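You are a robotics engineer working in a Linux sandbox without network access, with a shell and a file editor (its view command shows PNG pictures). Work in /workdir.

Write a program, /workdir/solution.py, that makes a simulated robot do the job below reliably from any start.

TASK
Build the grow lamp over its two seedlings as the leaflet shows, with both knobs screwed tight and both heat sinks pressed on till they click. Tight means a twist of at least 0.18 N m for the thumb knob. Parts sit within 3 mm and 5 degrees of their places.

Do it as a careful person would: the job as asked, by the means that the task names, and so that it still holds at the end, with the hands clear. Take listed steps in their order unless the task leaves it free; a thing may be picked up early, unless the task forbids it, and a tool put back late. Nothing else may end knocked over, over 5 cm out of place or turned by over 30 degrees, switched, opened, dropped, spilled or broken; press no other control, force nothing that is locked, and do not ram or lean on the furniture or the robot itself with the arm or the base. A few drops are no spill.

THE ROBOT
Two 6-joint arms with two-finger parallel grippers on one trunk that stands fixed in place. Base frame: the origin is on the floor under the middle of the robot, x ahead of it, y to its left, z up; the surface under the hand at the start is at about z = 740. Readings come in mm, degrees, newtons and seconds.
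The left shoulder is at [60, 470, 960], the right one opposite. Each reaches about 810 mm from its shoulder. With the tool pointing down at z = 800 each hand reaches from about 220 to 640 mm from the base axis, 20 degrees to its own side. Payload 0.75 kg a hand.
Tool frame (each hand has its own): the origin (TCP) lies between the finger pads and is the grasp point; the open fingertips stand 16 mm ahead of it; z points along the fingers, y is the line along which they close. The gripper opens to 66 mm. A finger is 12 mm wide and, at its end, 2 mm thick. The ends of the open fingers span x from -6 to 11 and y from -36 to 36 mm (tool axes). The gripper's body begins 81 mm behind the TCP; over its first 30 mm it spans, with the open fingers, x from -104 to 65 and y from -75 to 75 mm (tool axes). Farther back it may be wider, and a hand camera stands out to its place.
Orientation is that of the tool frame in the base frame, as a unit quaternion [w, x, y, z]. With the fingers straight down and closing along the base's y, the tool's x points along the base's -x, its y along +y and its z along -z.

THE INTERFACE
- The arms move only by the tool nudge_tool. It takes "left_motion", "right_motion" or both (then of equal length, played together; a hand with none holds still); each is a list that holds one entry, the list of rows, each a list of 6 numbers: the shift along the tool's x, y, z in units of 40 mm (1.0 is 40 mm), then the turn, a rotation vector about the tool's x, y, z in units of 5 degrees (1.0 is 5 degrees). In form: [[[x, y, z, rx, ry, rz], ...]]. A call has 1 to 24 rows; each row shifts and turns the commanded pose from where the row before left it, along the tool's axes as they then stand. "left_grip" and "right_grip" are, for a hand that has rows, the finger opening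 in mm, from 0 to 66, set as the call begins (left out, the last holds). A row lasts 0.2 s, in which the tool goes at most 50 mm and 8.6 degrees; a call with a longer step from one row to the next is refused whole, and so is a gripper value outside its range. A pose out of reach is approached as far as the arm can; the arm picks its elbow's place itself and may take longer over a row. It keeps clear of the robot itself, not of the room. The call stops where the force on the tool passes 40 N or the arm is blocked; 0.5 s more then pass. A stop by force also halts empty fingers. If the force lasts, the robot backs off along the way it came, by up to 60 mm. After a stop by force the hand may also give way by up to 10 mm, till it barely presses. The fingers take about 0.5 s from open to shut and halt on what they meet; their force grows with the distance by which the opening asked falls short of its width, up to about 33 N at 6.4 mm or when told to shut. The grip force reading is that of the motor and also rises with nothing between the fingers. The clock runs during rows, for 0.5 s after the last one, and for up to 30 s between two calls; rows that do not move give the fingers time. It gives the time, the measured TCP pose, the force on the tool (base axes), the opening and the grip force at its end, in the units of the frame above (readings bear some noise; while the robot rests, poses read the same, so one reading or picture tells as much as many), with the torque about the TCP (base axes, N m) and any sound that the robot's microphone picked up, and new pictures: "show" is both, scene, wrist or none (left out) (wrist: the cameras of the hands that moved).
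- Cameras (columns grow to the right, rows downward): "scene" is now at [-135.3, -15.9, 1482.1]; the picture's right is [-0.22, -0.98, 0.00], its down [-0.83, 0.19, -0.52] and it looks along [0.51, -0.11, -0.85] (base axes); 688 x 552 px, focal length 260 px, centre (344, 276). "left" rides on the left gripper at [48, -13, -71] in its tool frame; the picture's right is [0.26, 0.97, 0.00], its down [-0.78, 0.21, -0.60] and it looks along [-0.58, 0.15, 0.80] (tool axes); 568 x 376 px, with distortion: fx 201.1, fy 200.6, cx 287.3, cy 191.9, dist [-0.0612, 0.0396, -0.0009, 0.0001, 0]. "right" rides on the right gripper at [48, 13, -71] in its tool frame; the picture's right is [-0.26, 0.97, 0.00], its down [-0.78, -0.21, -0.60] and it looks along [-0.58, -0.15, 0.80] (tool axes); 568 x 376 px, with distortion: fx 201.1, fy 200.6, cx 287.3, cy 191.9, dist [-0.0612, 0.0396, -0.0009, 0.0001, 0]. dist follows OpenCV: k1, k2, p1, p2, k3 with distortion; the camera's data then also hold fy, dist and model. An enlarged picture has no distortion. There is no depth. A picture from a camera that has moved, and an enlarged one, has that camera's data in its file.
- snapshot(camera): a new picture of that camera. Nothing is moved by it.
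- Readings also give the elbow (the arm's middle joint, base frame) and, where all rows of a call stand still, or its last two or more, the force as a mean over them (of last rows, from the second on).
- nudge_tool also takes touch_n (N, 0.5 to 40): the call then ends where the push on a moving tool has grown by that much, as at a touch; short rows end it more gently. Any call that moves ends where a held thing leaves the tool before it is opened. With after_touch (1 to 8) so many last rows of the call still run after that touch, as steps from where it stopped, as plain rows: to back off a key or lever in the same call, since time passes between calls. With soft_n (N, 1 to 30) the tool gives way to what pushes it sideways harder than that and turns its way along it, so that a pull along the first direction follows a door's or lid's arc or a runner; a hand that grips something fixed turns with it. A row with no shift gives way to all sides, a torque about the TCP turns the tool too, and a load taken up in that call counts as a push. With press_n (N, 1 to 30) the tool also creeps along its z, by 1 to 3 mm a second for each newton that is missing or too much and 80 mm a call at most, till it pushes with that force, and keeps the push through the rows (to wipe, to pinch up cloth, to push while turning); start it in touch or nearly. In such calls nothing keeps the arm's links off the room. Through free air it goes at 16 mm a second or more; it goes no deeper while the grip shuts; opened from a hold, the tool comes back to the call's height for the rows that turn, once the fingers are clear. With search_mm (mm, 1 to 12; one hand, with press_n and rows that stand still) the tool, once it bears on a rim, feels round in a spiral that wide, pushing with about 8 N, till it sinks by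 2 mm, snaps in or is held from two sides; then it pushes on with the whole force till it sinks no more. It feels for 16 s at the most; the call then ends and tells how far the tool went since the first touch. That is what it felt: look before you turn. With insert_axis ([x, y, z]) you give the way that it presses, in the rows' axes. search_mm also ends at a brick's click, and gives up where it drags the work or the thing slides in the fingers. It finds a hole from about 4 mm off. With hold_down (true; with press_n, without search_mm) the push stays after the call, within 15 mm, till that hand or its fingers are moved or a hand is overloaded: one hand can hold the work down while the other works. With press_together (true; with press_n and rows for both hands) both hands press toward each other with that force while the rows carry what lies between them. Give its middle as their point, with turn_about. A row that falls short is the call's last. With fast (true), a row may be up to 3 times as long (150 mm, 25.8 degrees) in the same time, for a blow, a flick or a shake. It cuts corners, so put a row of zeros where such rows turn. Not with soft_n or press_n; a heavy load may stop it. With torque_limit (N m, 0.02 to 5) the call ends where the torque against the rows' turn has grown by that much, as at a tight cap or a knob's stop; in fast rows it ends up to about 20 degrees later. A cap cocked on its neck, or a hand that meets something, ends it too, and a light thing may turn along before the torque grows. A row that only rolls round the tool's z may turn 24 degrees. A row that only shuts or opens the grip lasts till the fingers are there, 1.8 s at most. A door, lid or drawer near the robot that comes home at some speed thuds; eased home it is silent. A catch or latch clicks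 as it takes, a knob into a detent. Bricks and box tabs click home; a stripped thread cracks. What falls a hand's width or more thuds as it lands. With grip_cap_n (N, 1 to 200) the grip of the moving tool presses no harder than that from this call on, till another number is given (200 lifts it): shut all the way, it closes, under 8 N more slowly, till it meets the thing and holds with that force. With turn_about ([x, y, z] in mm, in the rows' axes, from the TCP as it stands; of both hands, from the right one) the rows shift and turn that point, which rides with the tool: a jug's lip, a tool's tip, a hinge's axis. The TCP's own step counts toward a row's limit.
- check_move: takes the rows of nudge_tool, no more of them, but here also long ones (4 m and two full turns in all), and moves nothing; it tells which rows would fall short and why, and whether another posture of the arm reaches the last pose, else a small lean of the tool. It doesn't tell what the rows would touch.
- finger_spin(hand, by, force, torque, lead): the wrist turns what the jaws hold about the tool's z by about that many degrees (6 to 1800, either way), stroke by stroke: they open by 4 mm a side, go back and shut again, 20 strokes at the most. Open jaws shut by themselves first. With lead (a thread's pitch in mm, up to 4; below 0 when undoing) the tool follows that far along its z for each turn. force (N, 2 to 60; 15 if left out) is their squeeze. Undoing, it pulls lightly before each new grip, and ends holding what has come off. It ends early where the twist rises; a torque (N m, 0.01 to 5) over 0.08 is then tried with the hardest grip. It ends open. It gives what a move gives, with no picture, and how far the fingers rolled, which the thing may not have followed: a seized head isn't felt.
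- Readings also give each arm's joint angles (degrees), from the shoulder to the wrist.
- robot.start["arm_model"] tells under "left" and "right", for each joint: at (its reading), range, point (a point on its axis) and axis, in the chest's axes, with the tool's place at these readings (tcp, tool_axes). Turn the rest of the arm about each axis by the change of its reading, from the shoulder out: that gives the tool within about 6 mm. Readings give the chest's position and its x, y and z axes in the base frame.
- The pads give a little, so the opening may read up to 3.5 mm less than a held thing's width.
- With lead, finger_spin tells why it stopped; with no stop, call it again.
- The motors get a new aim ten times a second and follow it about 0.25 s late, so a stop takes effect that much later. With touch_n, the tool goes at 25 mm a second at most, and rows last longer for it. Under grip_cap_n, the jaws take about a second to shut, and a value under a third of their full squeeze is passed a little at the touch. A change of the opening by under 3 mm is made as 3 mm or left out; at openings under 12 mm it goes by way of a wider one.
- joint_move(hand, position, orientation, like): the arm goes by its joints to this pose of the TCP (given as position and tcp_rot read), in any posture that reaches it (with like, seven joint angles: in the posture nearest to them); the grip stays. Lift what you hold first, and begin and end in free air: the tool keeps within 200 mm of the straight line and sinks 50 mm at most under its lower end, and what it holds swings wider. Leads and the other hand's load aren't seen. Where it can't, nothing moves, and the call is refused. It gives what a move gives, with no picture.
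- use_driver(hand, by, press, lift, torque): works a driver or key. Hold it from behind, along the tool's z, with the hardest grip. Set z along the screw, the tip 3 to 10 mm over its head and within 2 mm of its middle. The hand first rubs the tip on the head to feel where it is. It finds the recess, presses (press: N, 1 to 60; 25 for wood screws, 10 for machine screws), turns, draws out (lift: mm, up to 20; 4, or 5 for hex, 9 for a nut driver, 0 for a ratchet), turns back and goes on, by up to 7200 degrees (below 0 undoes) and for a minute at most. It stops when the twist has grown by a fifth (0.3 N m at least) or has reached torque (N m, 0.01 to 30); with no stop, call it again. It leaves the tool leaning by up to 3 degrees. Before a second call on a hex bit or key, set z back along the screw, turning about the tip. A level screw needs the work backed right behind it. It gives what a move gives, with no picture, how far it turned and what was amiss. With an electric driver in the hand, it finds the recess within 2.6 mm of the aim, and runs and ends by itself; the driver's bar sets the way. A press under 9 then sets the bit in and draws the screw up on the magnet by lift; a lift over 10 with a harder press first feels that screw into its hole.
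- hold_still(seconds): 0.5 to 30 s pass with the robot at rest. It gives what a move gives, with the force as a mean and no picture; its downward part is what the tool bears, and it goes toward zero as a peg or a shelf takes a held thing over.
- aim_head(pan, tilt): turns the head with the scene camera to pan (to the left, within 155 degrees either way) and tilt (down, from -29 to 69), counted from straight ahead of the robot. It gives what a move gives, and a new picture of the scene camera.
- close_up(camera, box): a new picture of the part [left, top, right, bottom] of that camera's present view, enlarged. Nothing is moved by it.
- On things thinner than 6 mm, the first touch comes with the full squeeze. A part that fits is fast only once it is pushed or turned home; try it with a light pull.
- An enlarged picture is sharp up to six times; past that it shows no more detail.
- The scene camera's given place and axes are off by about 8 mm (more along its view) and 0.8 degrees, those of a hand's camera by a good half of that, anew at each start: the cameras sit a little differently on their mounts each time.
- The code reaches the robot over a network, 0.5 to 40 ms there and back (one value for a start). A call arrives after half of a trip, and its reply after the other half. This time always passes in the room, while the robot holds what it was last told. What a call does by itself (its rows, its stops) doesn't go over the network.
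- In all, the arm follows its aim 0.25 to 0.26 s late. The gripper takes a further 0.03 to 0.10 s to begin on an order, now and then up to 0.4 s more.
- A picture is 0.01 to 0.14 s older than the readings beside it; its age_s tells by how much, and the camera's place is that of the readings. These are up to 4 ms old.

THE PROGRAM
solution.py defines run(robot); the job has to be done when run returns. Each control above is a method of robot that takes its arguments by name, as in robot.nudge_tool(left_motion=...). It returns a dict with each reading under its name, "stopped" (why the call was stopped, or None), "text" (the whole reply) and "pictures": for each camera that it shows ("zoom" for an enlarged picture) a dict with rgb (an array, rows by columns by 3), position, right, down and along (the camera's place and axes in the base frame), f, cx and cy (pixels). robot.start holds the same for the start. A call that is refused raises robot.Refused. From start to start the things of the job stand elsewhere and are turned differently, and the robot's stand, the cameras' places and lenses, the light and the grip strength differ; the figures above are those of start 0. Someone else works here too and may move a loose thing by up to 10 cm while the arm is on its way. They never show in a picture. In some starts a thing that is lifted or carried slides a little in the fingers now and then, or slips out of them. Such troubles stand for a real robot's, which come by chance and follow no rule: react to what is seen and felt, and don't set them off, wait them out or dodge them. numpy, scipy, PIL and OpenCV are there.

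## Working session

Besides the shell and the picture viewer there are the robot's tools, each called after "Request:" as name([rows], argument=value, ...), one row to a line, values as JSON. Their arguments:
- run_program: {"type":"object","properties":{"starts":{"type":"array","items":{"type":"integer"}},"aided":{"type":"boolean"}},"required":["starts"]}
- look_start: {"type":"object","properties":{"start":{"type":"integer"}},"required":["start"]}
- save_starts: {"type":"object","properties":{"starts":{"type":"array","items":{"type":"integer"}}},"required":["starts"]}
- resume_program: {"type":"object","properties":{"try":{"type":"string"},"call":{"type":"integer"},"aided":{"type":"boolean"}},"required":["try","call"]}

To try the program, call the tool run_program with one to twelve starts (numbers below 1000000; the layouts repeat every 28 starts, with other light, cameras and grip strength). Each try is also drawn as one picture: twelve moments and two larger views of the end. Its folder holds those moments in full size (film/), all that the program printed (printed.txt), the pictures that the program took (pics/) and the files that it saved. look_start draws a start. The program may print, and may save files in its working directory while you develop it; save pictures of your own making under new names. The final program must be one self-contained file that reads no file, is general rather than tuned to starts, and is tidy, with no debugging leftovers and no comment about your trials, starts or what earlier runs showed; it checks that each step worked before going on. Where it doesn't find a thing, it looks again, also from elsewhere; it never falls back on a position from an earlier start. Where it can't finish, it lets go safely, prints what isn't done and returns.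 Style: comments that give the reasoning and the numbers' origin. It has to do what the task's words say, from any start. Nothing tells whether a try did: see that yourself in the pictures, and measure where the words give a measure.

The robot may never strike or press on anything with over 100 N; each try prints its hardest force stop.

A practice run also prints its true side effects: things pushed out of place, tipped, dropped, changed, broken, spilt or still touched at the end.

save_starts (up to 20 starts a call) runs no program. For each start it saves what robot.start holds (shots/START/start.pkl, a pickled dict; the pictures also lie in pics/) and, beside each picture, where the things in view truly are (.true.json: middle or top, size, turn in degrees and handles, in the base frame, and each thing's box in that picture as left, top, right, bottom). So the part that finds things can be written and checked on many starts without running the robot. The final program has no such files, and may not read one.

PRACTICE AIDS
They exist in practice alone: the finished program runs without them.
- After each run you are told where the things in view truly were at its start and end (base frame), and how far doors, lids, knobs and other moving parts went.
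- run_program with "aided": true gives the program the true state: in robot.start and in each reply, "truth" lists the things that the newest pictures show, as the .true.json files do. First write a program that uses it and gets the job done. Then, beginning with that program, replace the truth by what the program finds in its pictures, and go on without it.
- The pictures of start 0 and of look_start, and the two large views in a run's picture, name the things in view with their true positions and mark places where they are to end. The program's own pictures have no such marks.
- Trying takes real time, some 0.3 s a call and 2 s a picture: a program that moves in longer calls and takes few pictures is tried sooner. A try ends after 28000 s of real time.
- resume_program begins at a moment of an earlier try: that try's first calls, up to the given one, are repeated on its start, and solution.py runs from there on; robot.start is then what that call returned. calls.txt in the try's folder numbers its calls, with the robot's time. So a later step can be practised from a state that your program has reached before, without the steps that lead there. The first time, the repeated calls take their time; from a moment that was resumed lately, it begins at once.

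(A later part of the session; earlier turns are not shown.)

```bash
cd /workdir; wc -l src/*.py; cp -r src dev/src_v13; cat src/45_survey.py
```

```text
   105 src/00_head.py
   147 src/10_shapes.py
   186 src/15_parts.py
   168 src/20_vision.py
   200 src/30_arm.py
   248 src/40_rig.py
   255 src/45_survey.py
   249 src/50_plan.py
   268 src/55_handling.py
   324 src/60_job.py
  2150 total


# ---------------------------------------------------------------- finding the parts

STOCK = {BASE: 1, SAUCER: 1, BAR: 1, HOLDER: 1, POST: 2, POT: 2, SINK: 2, MODULE: 2, SHADE: 2, KNOB: 2}
# Colours against the table's own, which cancels the light and the camera's cast: the logarithms of
# brightness, of red over green and of blue over green, then the scatter of each (measured in close-ups).
TONES = {WHITE: (.28, -.07, .12, .2, .04, .05), GREEN: (-.75, -.58, -.28, .35, .2, .12),
         CLAY: (-.75, .43, -.15, .35, .11, .11), WOOD: (-.65, .24, -.27, .35, .08, .11),
         BLACK: (-1.35, -.07, .14, .4, .1, .12), PINK: (-.15, .49, .33, .35, .13, .22),
         BLUE: (-1.05, -.52, .66, .45, .2, .22), STEEL: (.05, -.09, .16, .4, .06, .08)}
MAP_POINTS = np.dstack([*(MAP_CORNER[:, None, None] + CELL * np.indices(MAP_SIZE)), np.full(MAP_SIZE, TABLE)])


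class Outlook:
    """A wide view of the table, sorted by colour."""

    def __init__(self, view, phantoms, table=None):
        self.view, self.phantoms = view, phantoms
        logs = np.log(cv2.GaussianBlur(view.rgb.astype(np.float32), (0, 0), 1) + 8)
        # Most of the work area is bare, so its median is the table's colour.
        uv = view.pixels(grid((300, 700), (-400, 400), (TABLE, TABLE), pitch=6))
        x, y = uv[view.open_at(uv)].astype(int).T
        logs -= np.median(logs[y, x], axis=0)
        self.tone = np.dstack([logs.mean(2), logs[..., 0] - logs[..., 1], logs[..., 2] - logs[..., 1]])
        # Shadows darken the table but hardly tint it.
        self.bare = (norm(self.tone[..., 1:], axis=2) < 0.07) & (self.tone[..., 0] > -0.7)
        self.table = self.find_table() if table is None else table

    def find_table(self):
        """The map's cells that lie within the outline of the lit table top."""
        lit = self.flat(self.bare & (self.tone[..., 0] > -0.4), 0) > 0.5
        lit = cv2.morphologyEx(lit.astype(np.uint8), cv2.MORPH_OPEN, disc(6))
        return cv2.fillConvexPoly(0 * lit, cv2.convexHull(cv2.findNonZero(lit)), 1) > 0 if lit.any() else lit > 0

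    def likeness(self, hue):
        tone = np.array(TONES[hue], np.float32)
        return np.exp(-0.25 * (((self.tone - tone[:3]) / tone[3:]) ** 2).sum(2) ** 2 / 3)

    def flat(self, picture, height):
        """The picture laid out on the map's cells, as if all that it shows were this high over the table."""
        uv = self.view.pixels(MAP_POINTS + height * UP).astype(np.float32)
        return cv2.remap(picture.astype(np.float32), uv, None, cv2.INTER_LINEAR)

    def cover(self, things, margin=0.0):
        """Which pixels these things take up, with margin mm round them."""
        mask = np.zeros(self.bare.shape, np.uint8)
        for thing in things:
            for hull in thing.kind.bulk:
                corners = cv2.convexHull(np.clip(self.view.pixels(apply(thing.pose, hull)), -2e4, 2e4).astype(np.int32))
                cv2.fillConvexPoly(mask, corners, 1)
                cv2.polylines(mask, [corners], True, 1, int(2 * margin * self.view.scale(thing.at)) + 1)
        return mask > 0

    def shows_gone(self, thing):
        """Whether there is bare table where the thing should be. The steel posts mirror the table."""
        if thing.kind.proper is POST or not self.view.open_at(self.view.pixels(thing.at[None]))[0]:
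            return False
        return self.bare[self.cover([thing])].mean() > 0.6

    def guesses(self, kind, likeness):
        """The poses at which the kind's footprint is best filled by its colour, with little of that round it."""
        flat = self.flat(likeness, 0.4 * kind.shape.high[2])
        half, scores = int(kind.radius / CELL) + 10, []
        yaws = range(0, 180, 10) if kind.radius > 40 else [0]
        for yaw in yaws:
            corners = np.round(apply(upright((0, 0, 0), yaw), kind.shape.hull)[:, 1::-1] / CELL + half)
            stamp = np.zeros((2 * half + 1,) * 2, np.float32)
            cv2.fillConvexPoly(stamp, cv2.convexHull(corners.astype(np.int32)), 1)
            ring = cv2.dilate(stamp, disc(9)) - cv2.dilate(stamp, disc(4))
            scores.append(cv2.filter2D(flat, -1, stamp / stamp.sum() - 0.7 * ring / ring.sum()))
        score, best = np.max(scores, axis=0) * self.table, np.argmax(scores, axis=0)
        least = max(0.06, 0.3 * score.max())
        for _ in range(6):
            cell = np.unravel_index(score.argmax(), score.shape)
            if score[cell] > least:
                yield upright(MAP_POINTS[cell], yaws[best[cell]])
            score[norm(MAP_POINTS - MAP_POINTS[cell], axis=2) < 10 + 0.7 * kind.radius] = 0

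    def find_post(self, known, leaning):
        """A further post, by its edges alone: in a slot of its holder, or else anywhere on the bare table."""
        others, taken = [(thing.kind.shape, thing.pose) for thing in known], Ground(TABLE, known).near > TABLE
        # The slot's play lets a post lean by 9.5 degrees about either axis or both, which lifts it a little.
        leans = [pose((0, 0, 19), (9.5 * a, 9.5 * b, 0)) @ pose((0, 0, 1.6 * (abs(a) + abs(b)) - 9))
                 for a, b in itertools.product((0, -1, 1), repeat=2)]
        for holder in (thing for thing in known if thing.kind is HOLDER):
            for slot in (holder.pose @ pose((0, y, 0)) for y in (-33, 33)):
                if all(norm(thing.at - apply(slot, 10 * UP)) > 20 for thing in known):
                    m, share, _ = max((locate([self.view], POST.shape, slot @ lean, (5, 5, 0, 0, 0, 0),
                                              (3, 3, .1, .1 + leaning, .1 + leaning, 1), others)
                                       for lean in (leans[1:] if leaning else leans[:1])), key=lambda match: match[1])
                    if share > 0.55:
                        return share, Thing(POST, m)
            for spot in () if leaning else known[0].at + grid((-150, 150), (-300, 300), (0, 0), pitch=100):
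                m, share, _ = locate([self.view], POST.shape, pose(spot), (55, 55, 0, 0, 0, 45), (5, 5, .1, .1, .1, 5),
                                     others)
                if share > 0.75 and not taken[tuple(cells_of(m[:3, 3]))]:
                    return share, Thing(POST, m)
        return 0.0, None

    def find(self, kind, known, depth=0.1, bed=()):
        """The best match for a further part of this kind: share, thing.

        It stands within depth mm of the table, or else it lies propped on the things given as its bed.
        """
        if kind is POST:
            return self.find_post(known, bool(bed))
        view, others, hue = self.view, [(thing.kind.shape, thing.pose) for thing in known], kind.shape.solids[0].hue
        # A part shows up against its bed, unless their colours are alike.
        alike = next(hues for hues in ((WHITE, STEEL), (CLAY, WOOD), (hue,)) if hue in hues)
        free = (view.blocked == 0) & ~self.cover(
            [thing for thing in known if thing not in bed or thing.kind.shape.solids[0].hue in alike], 3)
        likeness, ground, best = self.likeness(hue) * free, Ground(TABLE, bed), (0.0, 0.0, None)
        spin = 10 if kind.radius > 40 and kind.symmetry == 180 else kind.symmetry / 2
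        reach = 25 if bed else 10 + 0.15 * kind.height
        freedom = (5, 5, 3, 3, 3) if bed else (5 + depth, 5 + depth, depth, .1, .1)
        for m in self.guesses(kind, likeness):
            if any(thing.kind is BASE and abs(m[1, 3] - thing.at[1]) > 480 for thing in known):
                continue  # that far to the side lie the parts of other jobs
            # Where it lies decides on its height and tilt, and those shift its picture: so it takes some rounds.
            for _ in range(3 if bed else 1):
                m, share, _ = locate([view], kind.shape, ground.rest(kind, m) if bed else m,
                                     (reach, reach, 0, 0, 0, spin), (*freedom, 5 if spin else .01), others)
            inside = self.cover([Thing(kind, m)]) & free
            fill = likeness[inside].sum() / (inside.sum() + 20)
            # The floor beyond the table's edge is coloured much like a pot.
            if not self.table[tuple(cells_of(m[:3, 3] - (8, 0, 0)))] or \
                    any(thing.kind is kind and norm(thing.at - m[:3, 3]) < 15 for thing in self.phantoms):
                continue
            # The posts hide a good part of their holder's outline; a lying one is like many a straight edge.
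            if share > SEEN + {HOLDER: -0.05, POST: 0.3}.get(kind.proper, 0.1) and fill > kind.fill \
                    and share + fill > best[0]:
                best = share + fill, share, Thing(kind, m)
            if best[0] > 0.7 + kind.fill and share > 0.7:
                break
        return best[1:]

    def find_fallen(self, kind, known):
        """The best match among all the ways in which a part may lie after a fall, or None."""
        ways = (kind, *kind.falls)
        found = [self.find(way, known) for way in ways]
        if max(share for share, _ in found) < 0.8:
            bed = [thing for thing in known if thing.kind.height < 50 and thing.at[2] < TABLE + 20]
            found += [self.find(way, known, bed=bed) for way in ways]
        # Of two that match alike, the plainer is taken: upright before lying, and flat before propped.
        scores = [share - 0.03 * (i > 0) - 0.05 * (i >= len(ways)) for i, (share, _) in enumerate(found)]
        return found[np.argmax(scores)][1]

    def clutter(self, known, base):
        """Heights of all else on the table: as tall as it can be, going by its outline in this one view."""
        odd = cv2.morphologyEx((~self.bare & ~self.cover(known, 6)).astype(np.uint8), cv2.MORPH_OPEN, disc(4))
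        odd = cv2.morphologyEx(odd, cv2.MORPH_CLOSE, disc(4))
        taken, tops = self.table.copy(), np.full(MAP_SIZE, TABLE, np.float32)
        for height in range(0, 220, 10):
            taken &= self.flat(odd, height) > 0.5
            tops += 10 * taken
        tops = cv2.morphologyEx(tops, cv2.MORPH_CLOSE, disc(5))
        # Only the leaflets behind the work are tall, and they lean back by 30 degrees; what stands beside it
        # (a tank of 100 mm at most) merely seems so where its outline runs into theirs.
        face = TABLE + np.maximum(2 * CELL * np.cumsum(tops > TABLE, axis=0, dtype=np.float32), 55)
        return np.minimum(tops, np.where(MAP_POINTS[..., 0] > base.at[0] + 150, face, TABLE + 120))


class Surveyor(Rig):
    """Keeps track of where the parts stand."""

    head_error = np.eye(4)
    fallen = ()  # the kinds that may not stand upright any more
    phantoms = ()  # matches that proved false

    def overview(self, pan=0):
        """The head camera's view of the work area, pieced together from six pictures enlarged four times."""
        for arm in self.arms:
            self.park(arm)
        wide = self.call("aim_head", pan=pan, tilt=48)["pictures"]["scene"]
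        h, w = (length / 4 for length in wide["rgb"].shape[:2])
        boxes = [[[w * x, h * y, w * (x + 1), h * (y + 1)] for x in (0.5, 1.5, 2.5)] for y in (1, 2)]
        tiles = [[self.call("close_up", camera="scene", box=box)["pictures"]["zoom"] for box in row] for row in boxes]
        whole = dict(tiles[0][0], rgb=np.vstack([np.hstack([tile["rgb"] for tile in row]) for row in tiles]))
        return Outlook(View(whole, self.head_error @ camera_pose(whole)), self.phantoms)

    def missing(self):
        return [kind for kind, count in STOCK.items() if len(self.all(kind)) < count]

    def take_stock(self, outlook):
        """Drop the loose things that have left their spots, and look for those that are missing."""
        held = [arm.load for arm in self.arms]
        self.things = [thing for thing in self.things if thing.fitted or thing in held or not outlook.shows_gone(thing)]
        for kind in self.missing():
            while kind in self.missing() and (thing := outlook.find_fallen(kind, self.things) if kind in self.fallen
                                              else outlook.find(kind, self.things)[1]):
                self.things.append(thing)

    def search(self, near):
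        """Look for the missing parts from above with the hands' cameras, beginning near that point."""
        x, y, _ = self.base.at
        targets = grid((x - 110, x + 130), (y - 270, y + 270), (TABLE, TABLE), pitch=270)
        for target in sorted(targets, key=lambda target: norm(target - near)):
            for arm in sorted(self.arms, key=lambda arm: norm(arm.shoulder - target)):
                for m in self.vantages(arm, target, 1, (260, 320)) if self.missing() else ():
                    self.travel(arm, m)
                    view = self.view(arm, target + grid((-150, 150), (-170, 170), (0, 0), pitch=170))
                    self.take_stock(Outlook(view, self.phantoms, self.table))

    def survey(self, near):
        """Find the lamp and the loose parts anew."""
        head = self.overview()
        m, share, _ = locate([head.view], BASE.shape, self.base.pose, (110, 110, 0, 0, 0, 30), (5, 5, .1, .1, .1, 5),
                             [(thing.kind.shape, thing.pose) for thing in self.things if thing is not self.base])
        if share > SEEN + 0.1 and span_of(self.base.pose, m) > 12:
            self.move_lamp(self.base.pose, m)
        self.take_stock(head)
        self.search(near)

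    def forget(self, thing):
        """Drop a part that is not where it was. A post may have been moved together with its holder."""
        mates = self.loose(POST, HOLDER) if thing.kind is POST else []
        self.things = [other for other in self.things
                       if other is not thing and not (other in mates and norm(other.at - thing.at) < 80)]

    def move_lamp(self, before, after):
        """One built-in part was found to have moved, so all the others have moved with it."""
        for thing in self.things:
            if thing.fitted:
                thing.pose = standing(after) @ inv(standing(before)) @ thing.pose

    def align_head(self, view, seen):
        """Take the likeliest error of the head's camera that makes the base, where it stands, look as it was seen."""
        error = (8, 8, 16, .8, .8, .8)  # from the task's text
        seen = fit([view], BASE.shape, seen, error, (4, 3, 2, 2), prior=self.base.pose,
                   frame=inv(self.base.pose) @ view.camera)[0]
        self.head_error = self.base.pose @ inv(seen)

    def prepare(self):
        """Find the base, calibrate the hands' cameras and the head's on it, then find all the rest."""
        for pan in (0, 6, -6):
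            first = self.overview(pan)
            if base := first.find(BASE, [], 30)[1]:
                break
        else:
            raise Trouble("the base is not seen")
        seen, self.base, base.fitted = base.pose, base, True
        base.pose = upright((*base.at[:2], TABLE), yaw_of(seen))
        self.things = [base]
        self.take_stock(first)
        # Till the cameras are calibrated, everything may stand 30 mm from where it seems to.
        self.clutter = first.clutter(self.things, base)
        self.clutter = cv2.dilate(self.ground().tops, disc(30 / CELL))
        self.calibrate(base)
        self.align_head(first.view, seen)
        self.things, head = [base], self.overview()
        self.take_stock(head)
        self.table, self.clutter = head.table, head.clutter(self.things, base)
        self.search((base.at[0] + 150, base.at[1] + 280, TABLE))  # the posts hide what stands behind them
        self.clutter = head.clutter(self.things, base)
```

```bash
cd /workdir; cat src/40_rig.py
```

```text
# ---------------------------------------------------------------- what stands on the table

CELL, MAP_CORNER, MAP_SIZE = 2.5, np.array([100.0, -800.0]), np.array([360, 640])
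STAND_FRONT, STAND_TOP = 182.0, 842.0  # the robot's own base plate, as far as check_move keeps the hands off it


def cells_of(points):
    return np.clip((points[..., :2] - MAP_CORNER) / CELL + 0.5, 0, MAP_SIZE - 1).astype(np.int32)


def disc(radius):
    return cv2.getStructuringElement(cv2.MORPH_ELLIPSE, (2 * int(round(radius)) + 1,) * 2)


class Ground:
    """A height map of the clutter and the given things, widened by a small margin and by a large one.

    A plan for later keeps spare mm more of room and of reach, since all will be measured anew by then.
    """

    def __init__(self, clutter, things, spare=0.0):
        self.spare, tops = spare, np.full(MAP_SIZE, TABLE, np.float32)
        hulls = [apply(thing.pose, hull) for thing in things for hull in thing.kind.bulk]
        for hull in sorted(hulls, key=lambda hull: hull[:, 2].max()):
            cv2.fillConvexPoly(tops, cv2.convexHull(cells_of(hull)[:, ::-1].copy()), float(hull[:, 2].max()))
        tops[:int((STAND_FRONT - MAP_CORNER[0]) / CELL)] = STAND_TOP
        self.tops = np.maximum(tops, clutter)
        self.near, self.wide = (cv2.dilate(self.tops, disc(margin / CELL)) for margin in (2.5 + spare, 15))

    def headroom(self, points):
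        """The least height of the points above the map, with the small margin and with the large one."""
        x, y = cells_of(points).T
        return (points[:, 2] - self.near[x, y]).min(), (points[:, 2] - self.wide[x, y]).min()

    def rest(self, kind, m):
        """How a part that falls at m comes to lie: on the plane over all that is under it with the lowest middle."""
        under = np.linspace(0, 0.9 * kind.shape.hull[::5] * (1, 1, 0), 10).reshape(-1, 3)
        tops = self.tops[tuple(cells_of(apply(standing(m), under)).T)]
        a, b, height = linprog(UP, -(under + UP), -tops, bounds=[(-1, 1), (-1, 1), (0, None)]).x
        return upright((*m[:2, 3], height), yaw_of(m)) @ pose(by=np.degrees(np.arctan((b, -a, 0))))


# ---------------------------------------------------------------- the robot as a whole

class Rig:
    """Both arms and the cameras, and what is known of the table."""

    def __init__(self, robot):
        self.robot, self.arms, self.things = robot, [], []
        self.arms = [Arm(self, name) for name in ("right", "left")]
        self.clutter = np.full(MAP_SIZE, TABLE, np.float32)
        self.active, self.snapped, self.doubts = self.arms[0], False, []

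    def call(self, name, **arguments):
        """Use one of the robot's controls, and take in its readings."""
        try:
            reply = getattr(self.robot, name)(**arguments)
        except self.robot.Refused as refusal:
            raise Trouble(f"{name} was refused: {refusal}") from None
        if "left_position" in reply:
            self.snapped |= bool(re.search("snap|click", str(reply.get("heard"))))
            for arm in self.arms:
                arm.read(reply)
                if arm.load:
                    arm.load.pose = arm.tool @ arm.hold
        return reply

    def all(self, kind):
        return [thing for thing in self.things if thing.kind.proper is kind]

    def loose(self, *kinds):
        return [thing for thing in self.things if thing.kind in kinds and not thing.fitted]

    def ground(self, *without, coming=()):
        without += tuple(arm.load for arm in self.arms)
        things = [thing for thing in self.things if thing not in without] + list(coming)
        return Ground(self.clutter, things, 5 * bool(coming))

    # ------------------------------------------------------------ moving

    def body(self, arm, q, gap, load=True):
        """Points on the hand, its load and the forearm at these joint angles."""
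        joints, _, tool = arm.chain(q + arm.zero)
        forearm = np.linspace(joints[3], joints[2], 14)[:, None] + grid((-36, 36), (-36, 36), (-42, -42), pitch=18)
        points = [apply(tool, gripper_points(gap)), forearm.reshape(-1, 3)]
        if load and arm.load:
            points.append(apply(tool @ arm.hold, arm.load.kind.shape.hull[::3]) - arm.load.kind.slide * UP)
        return np.vstack(points)

    def route(self, arm, goal):
        """Joint angles along a way to the goal: up, across as low as is safe, and down."""
        ground, ends = self.ground(), (arm.tool, goal)

        def aloft(m, height):
            m = raised(m, max(0, height - m[2, 3]))
            x, y, z = m[:3, 3] - HAND * m[:3, 2] - arm.shoulder
            excess = max(0, 1 - np.sqrt(STRETCH ** 2 - z ** 2) / np.hypot(x, y))
            return shifted(m, (-excess * x, -excess * y, 0))

        def climb(m, height):
            """Straight up from m; where the wrist would run out of its range, it stays as it is."""
            path = [arm.angles(m)]
            for z in np.linspace(m[2, 3], height, 9)[1:]:
                q = arm.angles(aloft(m, z))
                path.append(q if arm.slack(arm.true_pose(q)) > -2 else np.r_[q[:3], path[-1][3:]])
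            return path

        def headroom(path):
            return np.min([(*ground.headroom(points), points[:, 2].min())
                           for points in (self.body(arm, q, max(arm.gap, arm.opening)) for q in path)], axis=0)

        # Long moves stay above the small loose parts, wherever they may have got to.
        tallest = max([0] + [thing.kind.height for thing in self.loose(POT, SHADE, SINK) if thing is not arm.load])
        floor = TABLE + (max(tallest, 30) + 15) * (norm((goal - ends[0])[:2, 3]) > 70)
        allowed = min(0, *(headroom([arm.angles(m)])[0] for m in ends)) - 1
        lowest = min(m[2, 3] for m in ends)
        # A way round in front of the lamp is taken only if it saves much height.
        for _, height, detour in sorted((height + 90 * detour, height, detour) for detour in (0, 1)
                                        for height in np.arange(lowest, 1160, 15)):
            up, down = (climb(m, height) for m in ends)
            marks = [up[-1], down[-1]]
            if detour:
                middle = arm.true_pose(np.mean(marks, axis=0))
                middle[0, 3] = self.base.at[0] - 160
                marks.insert(1, arm.angles(aloft(middle, height)))
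            across = [q for a, b in zip(marks, marks[1:])
                      for q in np.linspace(a, b, int(np.abs((b - a) * (1, 1, 1, .4, .4, .25)).max() / 1.5) + 2)]
            if all(wide > 12 and low > floor for _, wide, low in (headroom([q]) for q in across)) and \
                    headroom(up + down)[0] > allowed and all(arm.slack(arm.true_pose(q)) > -2 for q in marks):
                return up + across + down[::-1]
        raise Trouble(f"the {arm.name} arm finds no free way")

    def travel(self, arm, goal):
        """Bring this arm to the goal, with the other one parked."""
        self.active = arm
        for other in self.arms:
            if other is not arm:
                self.park(other)
        stop = arm.follow(self.route(arm, goal), 35)
        if stop:
            raise Trouble(f"the {arm.name} arm was stopped on its way: {stop}")
        if span_of(arm.tool, goal) > 6:
            arm.line(goal)

    def park(self, arm):
        """Out of the other arm's way and out of the head camera's sight of the parts."""
        spot = tool_pose((250, -arm.sign * 480, 1030))
        if norm(arm.tool[:3, 3] - spot[:3, 3]) > 30:
            arm.follow(self.route(arm, spot), 40)

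    # ------------------------------------------------------------ looking with a hand's camera

    def view(self, arm, points, margin=6.0):
        """An enlarged picture of these points and margin mm round them, with the fingers masked."""
        lens = arm.lens
        size = np.array(lens["rgb"].shape[1::-1])
        seen = apply(inv(arm.tool @ arm.mount), points)
        depth = np.maximum(seen[:, 2:], 20)
        low, high = (np.clip((lens["cx"], lens["cy"]) + lens["f"] * (seen[:, :2] + sign * margin) / depth, 0, size)
                     for sign in (-1, 1))
        low, high = low.min(0), high.max(0)
        half = size / 2 * max(1 / 6, *((high - low) / size))
        middle = np.clip((low + high) / 2, half, size - half)
        picture = self.call("close_up", camera=arm.name, box=[*map(float, middle - half), *map(float, middle + half)])
        picture = picture["pictures"]["zoom"]
        # The joints creep a little after a move, so their angles are taken from the picture's own data.
        q = arm.solve(camera_pose(picture) @ inv(arm.nominal_mount))
        view = self.masked(View(picture, arm.true_pose(q) @ arm.mount), arm, arm.true_pose(q))
        view.q = q
        return view

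    def masked(self, view, arm, tool):
        view.tool = tool
        for side in (-1, 1):
            sections = apply(tool, finger_sections(arm.gap, side))
            for pair in zip(sections, sections[1:]):
                view.block(np.vstack(pair))
        return view

    def others(self, thing):
        """The things that may stand in the way of a look at this one."""
        return [(other.kind.shape, other.pose) for other in self.things
                if other is not thing and norm((other.at - thing.at)[:2]) < 260]

    # ------------------------------------------------------------ calibration

    def vantages(self, arm, target, count, distances):
        """Poses that see the target well, in postures as unlike each other as the room allows."""
        ground, found = self.ground(), []
        towards = np.degrees(np.arctan2(*(target - arm.shoulder)[1::-1]))
        for heading, lean, roll, distance in itertools.product(range(-80, 81, 20), (-10, 5, 20, 35), (-45, 0, 45),
                                                               distances):
            m = tool_pose(target, towards + heading, lean) @ pose(by=(0, 0, roll)) @ pose((-10, 0, -distance))
            if arm.slack(m) > 3 and ground.headroom(self.body(arm, arm.angles(m), 66))[1] > 55:
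                found.append(arm.angles(m))
        if not found:
            return []
        found = np.array(found)
        scaled = found / (found.std(0) + 1)
        chosen = [norm(scaled - scaled.mean(0), axis=1).argmin()]
        while len(chosen) < count:
            chosen.append(norm(scaled[:, None] - scaled[chosen], axis=2).min(1).argmax())
        order = chosen[:1] + sorted(chosen[1:], key=lambda i: found[i, 5])
        return [arm.true_pose(found[i]) for i in order]

    def calibrate(self, base):
        """Find the joints' zero errors and the cameras' true mounts from several looks at the base."""
        sights, first = {}, base.pose
        # Expected errors: the joints, the cameras (from the task's text), and the base as the head saw it.
        spread = np.array(([1, 1, 1, 2, 2, 2] + [3, 3, 3, .35, .35, .35]) * 2 + [20, 20, 2])
        x = np.zeros(27)

        def misfit(guess):
            for arm, own in zip(self.arms, guess[:24].reshape(2, 12)):
                arm.zero, arm.mount = own[:6], pose(own[6:9], own[9:]) @ arm.nominal_mount
            base.pose = first @ upright((*guess[24:26], 0), guess[26])
            misses = [guess / spread]
            for (arm, view), (_, seen, whiten) in sights.items():
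                drift = inv(arm.true_pose(view.q) @ arm.mount @ seen) @ base.pose
                misses.append(whiten @ np.r_[drift[:3, 3], turn_of(drift[:3, :3])])
            return np.concatenate(misses)

        def measure(arm, view, doubt):
            view.camera = arm.true_pose(view.q) @ arm.mount
            _, m = view.search(BASE.shape, base.pose, np.array((1, 1, .4, 0, 0, .2)) * doubt, self.others(base))
            m, share, cover = fit([view], BASE.shape, m, (20, 20, 20, 4, 4, 4), (7, 5, 3, 2, 1.3, 1)[2 * (doubt < 5):],
                                  self.others(base))
            if share > max(0.55, sights.get((arm, view), [0])[0] - 0.02):
                # The arm model itself is good to about 0.4 mm and 0.15 degrees.
                whiten = inv(np.linalg.cholesky(cover + np.diag([.16] * 3 + [.02] * 3)))
                sights[arm, view] = share, inv(view.camera) @ m, whiten
                x[:] = least_squares(misfit, x, x_scale=spread, loss="soft_l1", f_scale=2, max_nfev=12).x
                misfit(x)

        for arm in self.arms:
            views = []
            for m in self.vantages(arm, base.at + 15 * UP, 7, (150, 210)):
                self.travel(arm, m)
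                doubt = (55, 15, 8)[min(sum(seer is arm for seer, _ in sights), 2)]
                views.append(self.view(arm, apply(base.pose, BASE.shape.hull), doubt))
                measure(arm, views[-1], doubt)
            # The first views were matched from a poor guess and may have caught on wrong edges.
            for view in views + views:
                measure(arm, view, 3)
            if sum(seer is arm for seer, _ in sights) < 4:
                raise Trouble(f"the {arm.name} hand's camera can't make out the base")
```

```bash
cd /workdir; cat src/20_vision.py; cat dev/show.py; cat dev/wrap.py
```

```text
# ---------------------------------------------------------------- pictures and outline fitting

SEEN = 0.45  # the share of an outline that must lie on edges; a wrong match gets about 0.3


def camera_pose(picture):
    u, _, v = np.linalg.svd(np.column_stack([picture["right"], picture["down"], picture["along"]]))
    return pose(picture["position"], u @ v)


def jogged(m, step, frame):
    """The pose m moved by a step (shifts, turns) given in that frame of the part."""
    return m @ frame @ pose(step[:3], step[3:]) @ inv(frame)


class View:
    """An enlarged (so undistorted) picture, with the camera's pose and whatever blocks its sight."""

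    def __init__(self, picture, camera):
        self.rgb = picture["rgb"]
        self.lab = cv2.cvtColor(self.rgb.astype(np.float32) / 255, cv2.COLOR_RGB2Lab)
        self.f = picture["f"]
        self.middle = np.array([picture["cx"], picture["cy"]]) - 0.5
        self.size = np.array(self.rgb.shape[1::-1])
        self.camera = camera
        self.blocked = np.zeros(self.rgb.shape[:2], np.uint8)

    def pixels(self, points, camera=None):
        seen = apply(inv(self.camera if camera is None else camera), points)
        return self.middle + self.f * seen[..., :2] / np.maximum(seen[..., 2:], 5.0)

    def block(self, corners):
        """Mark the picture of a convex body as not to be trusted."""
        hull = cv2.convexHull(np.clip(self.pixels(corners), -2e4, 2e4).astype(np.int32))
        cv2.fillConvexPoly(self.blocked, hull, 1)

    def open_at(self, uv):
        x, y = np.clip(np.round(uv), 0, self.size - 1).astype(int).T
        return (uv > 3).all(1) & (uv < self.size - 4).all(1) & (self.blocked[y, x] == 0)

    def scale(self, point):
        """Pixels per mm at that point."""
        return self.f / max(apply(inv(self.camera), point)[2], 20.0)

    def outline(self, shape, m, others=()):
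        """The edges of the shape at pose m that this view shows: samples, pixels, outward normals."""
        eye = self.camera[:3, 3]
        edges = shape.edges(apply(inv(m), eye))
        points = apply(m, edges.at)
        uv = self.pixels(points)
        keep = self.open_at(uv)
        for other, where in others:
            keep[keep] = ~other.hides(apply(inv(where), points[keep]), apply(inv(where), eye))
        edges, points, uv = edges.only(keep), points[keep], uv[keep]
        along = self.pixels(points + 0.05 * edges.along @ m[:3, :3].T) - uv
        normal = along[:, ::-1] * (1, -1) / (norm(along, axis=1)[:, None] + 1e-9)
        outward = self.pixels(points + 0.05 * edges.out @ m[:3, :3].T) - uv
        return edges, uv, normal * np.where((normal * outward).sum(1) < 0, -1, 1)[:, None]

    def find_edges(self, edges, uv, normal, span):
        """Look span pixels either way along each normal; gives the offsets and strengths of the best steps."""
        steps = np.arange(-span - 2, span + 2.01, 0.5)
        profile = 0
        for aside in (-2, -1, 0, 1, 2):
            at = (uv + aside * normal[:, ::-1] * (1, -1))[:, None] + steps[:, None] * normal[:, None]
            profile = profile + cv2.remap(self.lab, at.astype(np.float32), None, cv2.INTER_LINEAR,
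                                          borderMode=cv2.BORDER_REPLICATE) / 5
        change, steps = profile[:, :-4] - profile[:, 4:], steps[2:-2]
        # Against other things a part's colour says which way the step must go; a crease may go either way.
        strength = np.where(edges.hue.any(1)[:, None], np.maximum((change * edges.hue[:, None]).sum(2), 0),
                            norm(change, axis=2))
        peak = np.zeros(strength.shape, bool)
        peak[:, 1:-1] = (strength[:, 1:-1] >= strength[:, 2:]) & (strength[:, 1:-1] > strength[:, :-2])
        best = np.clip((np.sqrt(strength) * peak * np.exp(-(steps / span) ** 2)).argmax(1), 1, len(steps) - 2)
        a, b, c = (strength[np.arange(len(uv)), best + k] for k in (-1, 0, 1))
        offset = steps[best] + 0.25 * np.clip((a - c) / np.minimum(a - 2 * b + c, -1e-6), -2, 2)
        return offset, b * peak[np.arange(len(uv)), best]

    def search(self, shape, m, extent, others=(), frame=np.eye(4), budget=5000):
        """Try a grid of poses within extent of m (steps as in jogged); gives the best score and pose."""
        edges, uv, normal = self.outline(shape, m, others)
        if len(uv) < 8:
            return 0.0, m
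        few = slice(None, None, len(uv) // 160 + 1)
        edges, uv, normal, extent = edges.only(few), uv[few], normal[few], np.array(extent, float)
        # The grid is as fine as the budget allows, and the picture is blurred to match it.
        travel = extent * [np.percentile(norm(self.pixels(apply(jogged(m, d, frame), edges.at)) - uv, axis=1), 80)
                           for d in np.eye(6)]
        pitch = 1.5
        while np.prod(2 * np.round(travel / pitch) + 1) > budget:
            pitch *= 1.15
        counts = np.round(travel / pitch).astype(int)
        grid = np.array(list(itertools.product(*[np.arange(-n, n + 1) / max(n, 1) for n in counts])))
        moves = grid * extent
        turned = apply(inv(frame), edges.at) @ Rotation.from_rotvec(-moves[:, 3:], degrees=True).as_matrix()
        shrink = max(1.0, pitch / 2)
        small = cv2.resize(cv2.GaussianBlur(self.lab, (0, 0), 0.45 * pitch), None, fx=1 / shrink, fy=1 / shrink)
        gx, gy = (cv2.Sobel(small, cv2.CV_32F, dx, 1 - dx) * pitch / shrink / 6 for dx in (1, 0))
        cells = np.clip((self.pixels(apply(m @ frame, turned + moves[:, None, :3])) + 0.5) / shrink, 0,
                        np.array(small.shape[1::-1]) - 1).astype(int)
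        score = np.zeros(len(moves))
        for i, ((c, s), hue, weight) in enumerate(zip(normal, edges.hue, edges.weight)):
            x, y = gx[cells[:, i, 1], cells[:, i, 0]], gy[cells[:, i, 1], cells[:, i, 0]]
            step = np.maximum(-(c * x + s * y) @ hue, 0) if hue.any() else norm(c * x + s * y, axis=1)
            score += weight * np.tanh(np.maximum(step - norm(c * y - s * x, axis=1), 0) / 5)
        score *= (1 - 0.03 * (grid ** 2).sum(1)) / (edges.weight.sum() + 3)
        best = jogged(m, moves[score.argmax()], frame)
        if pitch > 3.5:
            return self.search(shape, best, extent * np.minimum(1.7 / np.maximum(counts, 1), 0.7), others, frame)
        return score.max(), best


def edge_weights(edges, offset, strength, span):
    """Faint edges and those far off the outline count for little."""
    return edges.weight * np.clip(strength / 8, 0, 1) / (1 + (offset / (0.3 * span)) ** 2) ** 2


def fit(views, shape, start, freedom, spans=(2.5, 1.5, 1.0, 0.7), others=(), prior=None, frame=np.eye(4)):
    """Refine a pose till the shape's edges lie on those in the views.

    freedom is how far the pose may be from the prior (steps as in jogged), spans how far
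    edges are sought in each round (mm). Gives the pose, the matched share of the outline and the covariance.
    """
    m, prior, stiffness = start, start if prior is None else prior, np.diag(1 / np.square(freedom, dtype=float))
    for span_mm in spans:
        found = []
        for view in views:
            edges, uv, normal = view.outline(shape, m, others)
            if len(uv):
                span = max(2.0, span_mm * view.scale(m[:3, 3]))
                offset, strength = view.find_edges(edges, uv, normal, span)
                found.append((view, edges, uv + offset[:, None] * normal, normal, strength, span))
        if not found:
            return m, 0.0, inv(stiffness)
        for _ in range(3):
            drift = inv(prior @ frame) @ m @ frame
            lhs, rhs = stiffness.copy(), -stiffness @ np.r_[drift[:3, 3], turn_of(drift[:3, :3])]
            matched = total = 0
            for view, edges, target, normal, strength, span in found:
                miss = [((view.pixels(apply(jogged(m, d, frame), edges.at)) - target) * normal).sum(1)
                        for d in np.vstack([np.zeros(6), 0.01 * np.eye(6)])]
                slope = (np.column_stack(miss[1:]) - miss[0][:, None]) / 0.01
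                # Neighbouring samples err alike, so each is taken as good to half a search span only.
                weight = edge_weights(edges, miss[0], strength, span) / (0.5 * span) ** 2
                lhs += slope.T @ (weight[:, None] * slope)
                rhs -= slope.T @ (weight * miss[0])
                matched += edges.weight[(np.abs(miss[0]) < 0.55 * span) & (strength > 2.5)].sum()
                total += edges.weight.sum()
            step = np.linalg.solve(lhs, rhs)
            m, share = jogged(m, step, frame), matched / (total + 3)
    return m, share, inv(lhs)


def locate(views, shape, m, extent, freedom, others=(), frame=np.eye(4)):
    """Search the first view within extent of m, then fit in all; gives what fit gives."""
    count = int(np.ceil(extent[5] / 12))  # the outline is worked out anew every 24 degrees
    yaws = (np.arange(count) * 2 + 1 - count) * extent[5] / count if count else [0]
    extent = (*extent[:5], extent[5] / max(count, 1))
    _, start = max((views[0].search(shape, jogged(m, (0, 0, 0, 0, 0, yaw), frame), extent, others, frame)
                    for yaw in yaws), key=lambda found: found[0])
    # The prior keeps the height and tilt that are expected, at the place and turn that were found.
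    drift = inv(m @ frame) @ start @ frame
    prior = jogged(m, (*drift[:2, 3], 0, 0, 0, yaw_of(drift)), frame)
    pixel = 1 / views[0].scale(start[:3, 3])
    return fit(views, shape, start, freedom, np.maximum((1.6, 1.1, 0.7, 0.6), np.array((6, 4, 3, 2.5)) * pixel),
               others, prior, frame)
# show.py run i j k... : overlays of fits
exec(open('/workdir/dev/base.py').read()); exec(src('15'))
KINDS={k.name:k for k in (BASE,SAUCER,BAR,POST,POT,SHADE,MODULE,KNOB,SINK,HOLDER)}
KINDS.update({'%s/%d'%(k.name,round(tilt_of(f.shape.frame))):f for k in list(KINDS.values()) for f in k.falls})
def rundir(r): return sorted(glob.glob(ROOT+'runs/%s*'%r))[0]
def fits(run): return pickle.load(open(rundir(run)+'/fits.pkl','rb'))
def view_of(d):
    v=View(dict(rgb=cv2.imdecode(d['png'],1),f=d['f'],cx=d['middle'][0]+.5,cy=d['middle'][1]+.5),d['camera']); v.blocked=cv2.imdecode(d['blocked'],0); v.tool=d['tool']; return v
def others_of(d): return [(KINDS[k].shape,m) for k,m in d['others']]
def picture(d,m=None,label='',crop=False):
    im=draw(view_of(d),[(KINDS[d['kind']].shape,d['result'][0] if m is None else m)],2,.6,others_of(d),crop); cv2.putText(im,label,(5,30),0,1,(0,0,255),2); return im
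def grid_sheet(ims,cols=3,w=500,name='a'):
    h=w*376//568; S=np.zeros((-(-len(ims)//cols)*h,cols*w,3),np.uint8)
    for i,im in enumerate(ims):
        s=min(w/im.shape[1],h/im.shape[0]); im=cv2.resize(im,None,fx=s,fy=s,interpolation=cv2.INTER_AREA)[:h,:w]; S[i//cols*h:i//cols*h+im.shape[0],i%cols*w:i%cols*w+im.shape[1]]=im
    cv2.imwrite(ROOT+'pics/%s.png'%name,S)
if __name__=='__main__':
    F=fits(sys.argv[1]); I=list(map(int,sys.argv[2:])); ims=[picture(F[i],label='%d %.2f'%(i,F[i]['result'][1])) for i in I]
    grid_sheet(ims,*((2,720) if len(I)<=4 else (3,500)))


# ================================================================ development wrapper
import sys, pickle, time, base64, zlib, traceback, functools
np.set_printoptions(precision=2, suppress=True, linewidth=220)
KINDS={k.name:k for k in (BASE,SAUCER,BAR,POST,POT,SHADE,MODULE,KNOB,SINK,HOLDER)}
KINDS.update({'%s/%d'%(k.name,round(tilt_of(f.shape.frame))):f for k in list(KINDS.values()) for f in k.falls})
KEY={k:n for n,k in KINDS.items()}
NAMES={'lamp base':BASE,'pot saucer':SAUCER,'lamp bar':BAR,'square post':POST,'seedling pot':POT,'lamp shade':SHADE,'light module':MODULE,'thumb knob':KNOB,'heat sink':SINK,'post holder':HOLDER}
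class DEV: out=None; n=0; t=0; depth=0; fits=[]; g=None; done=[]; log=[]; last=None; truth=None; pics=0
def P(*a): print('%4d %5.0f '%(DEV.n,DEV.t)+'  '*DEV.depth+' '.join(map(str,a)),file=DEV.out,flush=True)
def v6(m): return np.r_[m[:3,3],turn_of(m[:3,:3])]
def kname(shape): return next((n for n,k in KINDS.items() if k.shape is shape),'?')
def brief(x):
    if isinstance(x,Arm): return x.name[0].upper()
    if isinstance(x,Thing): return '%s%s'%(KEY[x.kind],x.at.round().astype(int))
    if isinstance(x,Kind): return KEY.get(x,x.name)
    if isinstance(x,Place): return ('place' if x.carrier else 'spot')+str(x.pose[:3,3].round().astype(int))
    if isinstance(x,np.ndarray) and x.shape==(4,4): return str(x[:3,3].round(1))
    if isinstance(x,(tuple,list)): return '('+','.join(map(brief,x))+')'
    if isinstance(x,float): return '%.2f'%x
    return str(x)
def traced(cls,name,inline=False):
    f=getattr(cls,name)
    @functools.wraps(f)
    def w(self,*a,**k):
        if not inline: P(name,*map(brief,a))
        DEV.depth+=1
        try: r=f(self,*a,**k)
        except Trouble as e:
            if not hasattr(e,'told'): e.told=1; P('TROUBLE',e)
            raise
        finally: DEV.depth-=1
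        if inline: P(name,*map(brief,a),'->',brief(r))
        elif r is False: P('-> False')
        return r
    setattr(cls,name,w)
_call=Rig.call
def call(self,name,**k):
    DEV.n+=1; r=_call(self,name,**k)
    if 'time' in r: DEV.t=r['time']
    if 'left_position' in r: DEV.last=r
    DEV.log.append((name,k,{a:b for a,b in r.items() if a not in('pictures','truth')},[(a.q.copy(),a.aim) for a in self.arms]))
    extra=[l for l in r.get('text','').split('\n') if re.search('heard|reach',l) and 'none' not in l.lower()]
    if r.get('stopped') or extra: P('!!',name,r.get('stopped'),extra)
    return r
Rig.call=call
_fit=fit
def fit(views,shape,start,freedom,spans=(2.5,1.5,1.,.7),others=(),prior=None,frame=np.eye(4)):
    r=_fit(views,shape,start,freedom,spans,others,prior,frame); ref=getattr(DEV,'ref',None); ref=start if ref is None else ref
    i=len(DEV.fits); v=views[0]
    if hasattr(v,'tool'):
        P('fit#%d %s %.2f'%(i,kname(shape),r[1]),r[0][:3,3],'yaw %.1f tilt %.1f'%(yaw_of(r[0]),tilt_of(r[0])),'d',v6(inv(ref@frame)@r[0]@frame).round(1))
        DEV.fits.append(dict(n=DEV.n,png=cv2.imencode('.png',v.rgb)[1],blocked=cv2.imencode('.png',v.blocked)[1],f=v.f,middle=v.middle,camera=v.camera,tool=v.tool,kind=kname(shape),ref=ref,start=start,args=getattr(DEV,'args',None),freedom=freedom,others=[(kname(s),m) for s,m in others],frame=frame,result=r))
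    return r
_locate=locate
def locate(views,shape,m,extent,*a,**k):
    DEV.ref=m; DEV.args=extent
    try: return _locate(views,shape,m,extent,*a,**k)
    finally: DEV.ref=DEV.args=None
_line,_glide,_grip=Arm.line,Arm.glide,Arm.grip
def rt(arm,e,at):
    u=at[:2]-arm.shoulder[:2]; u=u/norm(u); return np.array([e[:2]@u,e[1]*u[0]-e[0]*u[1],e[2]]).round(1)
def line(self,goal,*a,**k):
    r=_line(self,goal,*a,**k); p=self.hold[:3,3] if self.load else np.zeros(3)
    if VERBOSE: P('line z%.1f'%goal[2,3],'err',rt(self,apply(self.tool,p)-apply(goal,p),goal[:3,3]),turn_of(self.tool[:3,:3]@goal[:3,:3].T).round(1),'F',DEV.last[self.name+'_force'],self.gap)
    return r
def glide(self,goal,point=(0,0,0),*a,**k):
    n=DEV.n; r=_glide(self,goal,point,*a,**k)
    if VERBOSE: P('glide %d'%(DEV.n-n),'err',rt(self,apply(self.tool,point)-apply(goal,point),goal[:3,3]),turn_of(self.tool[:3,:3]@goal[:3,:3].T).round(1))
    return r
def grip(self,*a,**k):
    r=_grip(self,*a,**k)
    if VERBOSE: P('grip',a,r,DEV.last[self.name+'_finger_force'])
    return r
Arm.line,Arm.glide,Arm.grip=line,glide,grip
for n_ in TRACED:
    if hasattr(Builder,n_): traced(Builder,n_)
for n_ in ('plan','sits','tap','plan_righting'): traced(Builder,n_,True)
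def state(g):
    return dict(n=DEV.n,things=[{**t.__dict__,'kind':KEY[t.kind]} for t in g.things],done=list(DEV.done),
        rig={k:v for k,v in g.__dict__.items() if k not in('robot','arms','things','base','active','fallen','phantoms','sought') and not callable(v)},
        arms=[{**{k:v for k,v in a.__dict__.items() if k!='rig'},'lens':{**a.lens,'rgb':0*a.lens['rgb']},'load':g.things.index(a.load) if a.load else None} for a in g.arms])
def checkpoint(g,tag):
    open('cp_%s.bin'%tag,'wb').write(zlib.compress(pickle.dumps(state(g)))); P('CHECKPOINT',tag,'call',DEV.n)
def restore(robot,s):
    g=Builder.__new__(Builder); g.robot=robot; g.__dict__.update(s['rig']); g.things=[]; g.arms=[]
    for d in s['things']:
        t=Thing.__new__(Thing); t.__dict__.update(d); t.kind=KINDS[d['kind']]; g.things.append(t)
    for d in s['arms']:
        a=Arm.__new__(Arm); a.__dict__.update(d); a.rig=g; a.load=None if d['load'] is None else g.things[d['load']]; g.arms.append(a)
    g.base=g.all(BASE)[0]; g.active=g.arms[0]; DEV.n=s['n']; DEV.replay=list(s['done']); DEV.done=list(s['done']); DEV.last=robot.start
    return g
_mount=Builder.mount
def mount(self,kind,*a,**k):
    if getattr(DEV,'replay',None): return self.things[DEV.replay.pop(0)]
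    if len(DEV.done)>=STOP_AFTER: raise StopIteration
    t=_mount(self,kind,*a,**k); DEV.done.append(self.things.index(t)); checkpoint(self,len(DEV.done)); return t
Builder.mount=mount
def true_of(name,at):
    T=[t for t in DEV.last.get('truth') or [] if name in t['name']]
    t=min(T,key=lambda t:norm(np.array(t['centre'][:2])-at[:2]),default=None)
    return t and (t['centre'],t['yaw'],t['tilt'])
def report(a,tag):
    r=DEV.last; P(tag,'tool',a.tool[:3,3],'yaw %.1f'%yaw_of(a.tool),'gap',a.gap,r[a.name+'_finger_force'],'F',r[a.name+'_force'],'T',r[a.name+'_torque'])
def said(r): P('TEXT',[l for l in r['text'].split('\n') if not re.match(r'(left|right|chest|head|time|truth)',l)])
def true_things(g):
    r=g.call('snapshot',camera='scene'); return r.get('truth') or []
def run(robot):
    DEV.out=open('out.txt','w'); DEV.n=0; DEV.fits=[]; DEV.done=[]; DEV.log=[]; DEV.depth=0; DEV.replay=None; t0=time.process_time()
    try:
        if STATE: g=restore(robot,pickle.loads(zlib.decompress(base64.b64decode(STATE))))
        else:
            g=Builder(robot); begin(g); checkpoint(g,0)
        DEV.g=g; experiment(g)
    except StopIteration: pass
    except Exception as e:
        P('END',traceback.format_exc() if not isinstance(e,Trouble) else e); print('FAILED',repr(e))
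    finally:
        P('cpu %.0f'%(time.process_time()-t0)); pickle.dump(DEV.fits,open('fits.pkl','wb')); pickle.dump(DEV.log,open('log.pkl','wb')); DEV.out.close()
def begin(g):
    g.prepare(); P('base',v6(g.base.pose))
    for a in g.arms: P(a.name,a.zero,v6(a.mount@inv(a.nominal_mount)))
    cv2.imwrite('clutter.png',np.dstack([g.clutter-TABLE,g.ground().tops-TABLE,60*g.table]).clip(0,255).astype(np.uint8)[::-1,::-1])
_take=Builder.take_stock
def take_stock(self,outlook):
    old=list(self.things); _take(self,outlook); DEV.pics+=1; v=outlook.view
    pickle.dump(dict(rgb=cv2.imencode('.png',v.rgb)[1],blocked=cv2.imencode('.png',v.blocked)[1],f=v.f,middle=v.middle,camera=v.camera,things=[(KEY[t.kind],t.pose,t.fitted,t in old) for t in self.things]),open('stock_%d.pkl'%DEV.pics,'wb'))
    P('stock#%d'%DEV.pics,'gone',brief([t for t in old if t not in self.things]),'new',brief([t for t in self.things if t not in old]),'missing',brief(self.missing()))
Builder.take_stock=take_stock
_align=Builder.align_head
def align_head(self,v,seen):
    _align(self,v,seen); pickle.dump(dict(rgb=cv2.imencode('.png',v.rgb)[1],blocked=cv2.imencode('.png',v.blocked)[1],f=v.f,middle=v.middle,camera=v.camera),open('first.pkl','wb'))
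Builder.align_head=align_head
_sits=Builder.sits
def sits(self,arm,thing,place):
    r=_sits(self,arm,thing,place); miss=inv(place.pose)@thing.pose
    P('  miss',miss[:3,3].round(1),'tilt %.1f yaw %.1f'%(tilt_of(miss),wrap(yaw_of(miss),thing.kind.symmetry or 1)),'true',true_of(next(k for k,v in NAMES.items() if v is thing.kind.proper),thing.at)); return r
Builder.sits=sits
_follow=Arm.follow
def follow(self,path,pace=30.,learn=.6,**k):
    r=_follow(self,path,pace,learn,**k); f=sys._getframe(1)
    if f.f_code.co_name=='press': report(self,'  push %d'%f.f_locals['force'])
    if f.f_code.co_name=='stroke' and not learn:
        L=f.f_locals; P('  piece %d of %d'%(L['angle']+L['step'],L['knob'].turned+L['step']),'twist %.2f'%(10.4*self.sign*np.radians(self.plan-self.q)[5]),'T %.2f'%DEV.last[self.name+'_torque'][2],'err',(self.tool-self.true_pose(self.plan))[:3,3].round(1),self.gap)
    return r
Arm.follow=follow
def experiment(g):
    try: g.build()
    finally: g.withdraw(); P('doubts',g.doubts); print('doubts',g.doubts,'fitted',sum(t.fitted for t in g.things))
```

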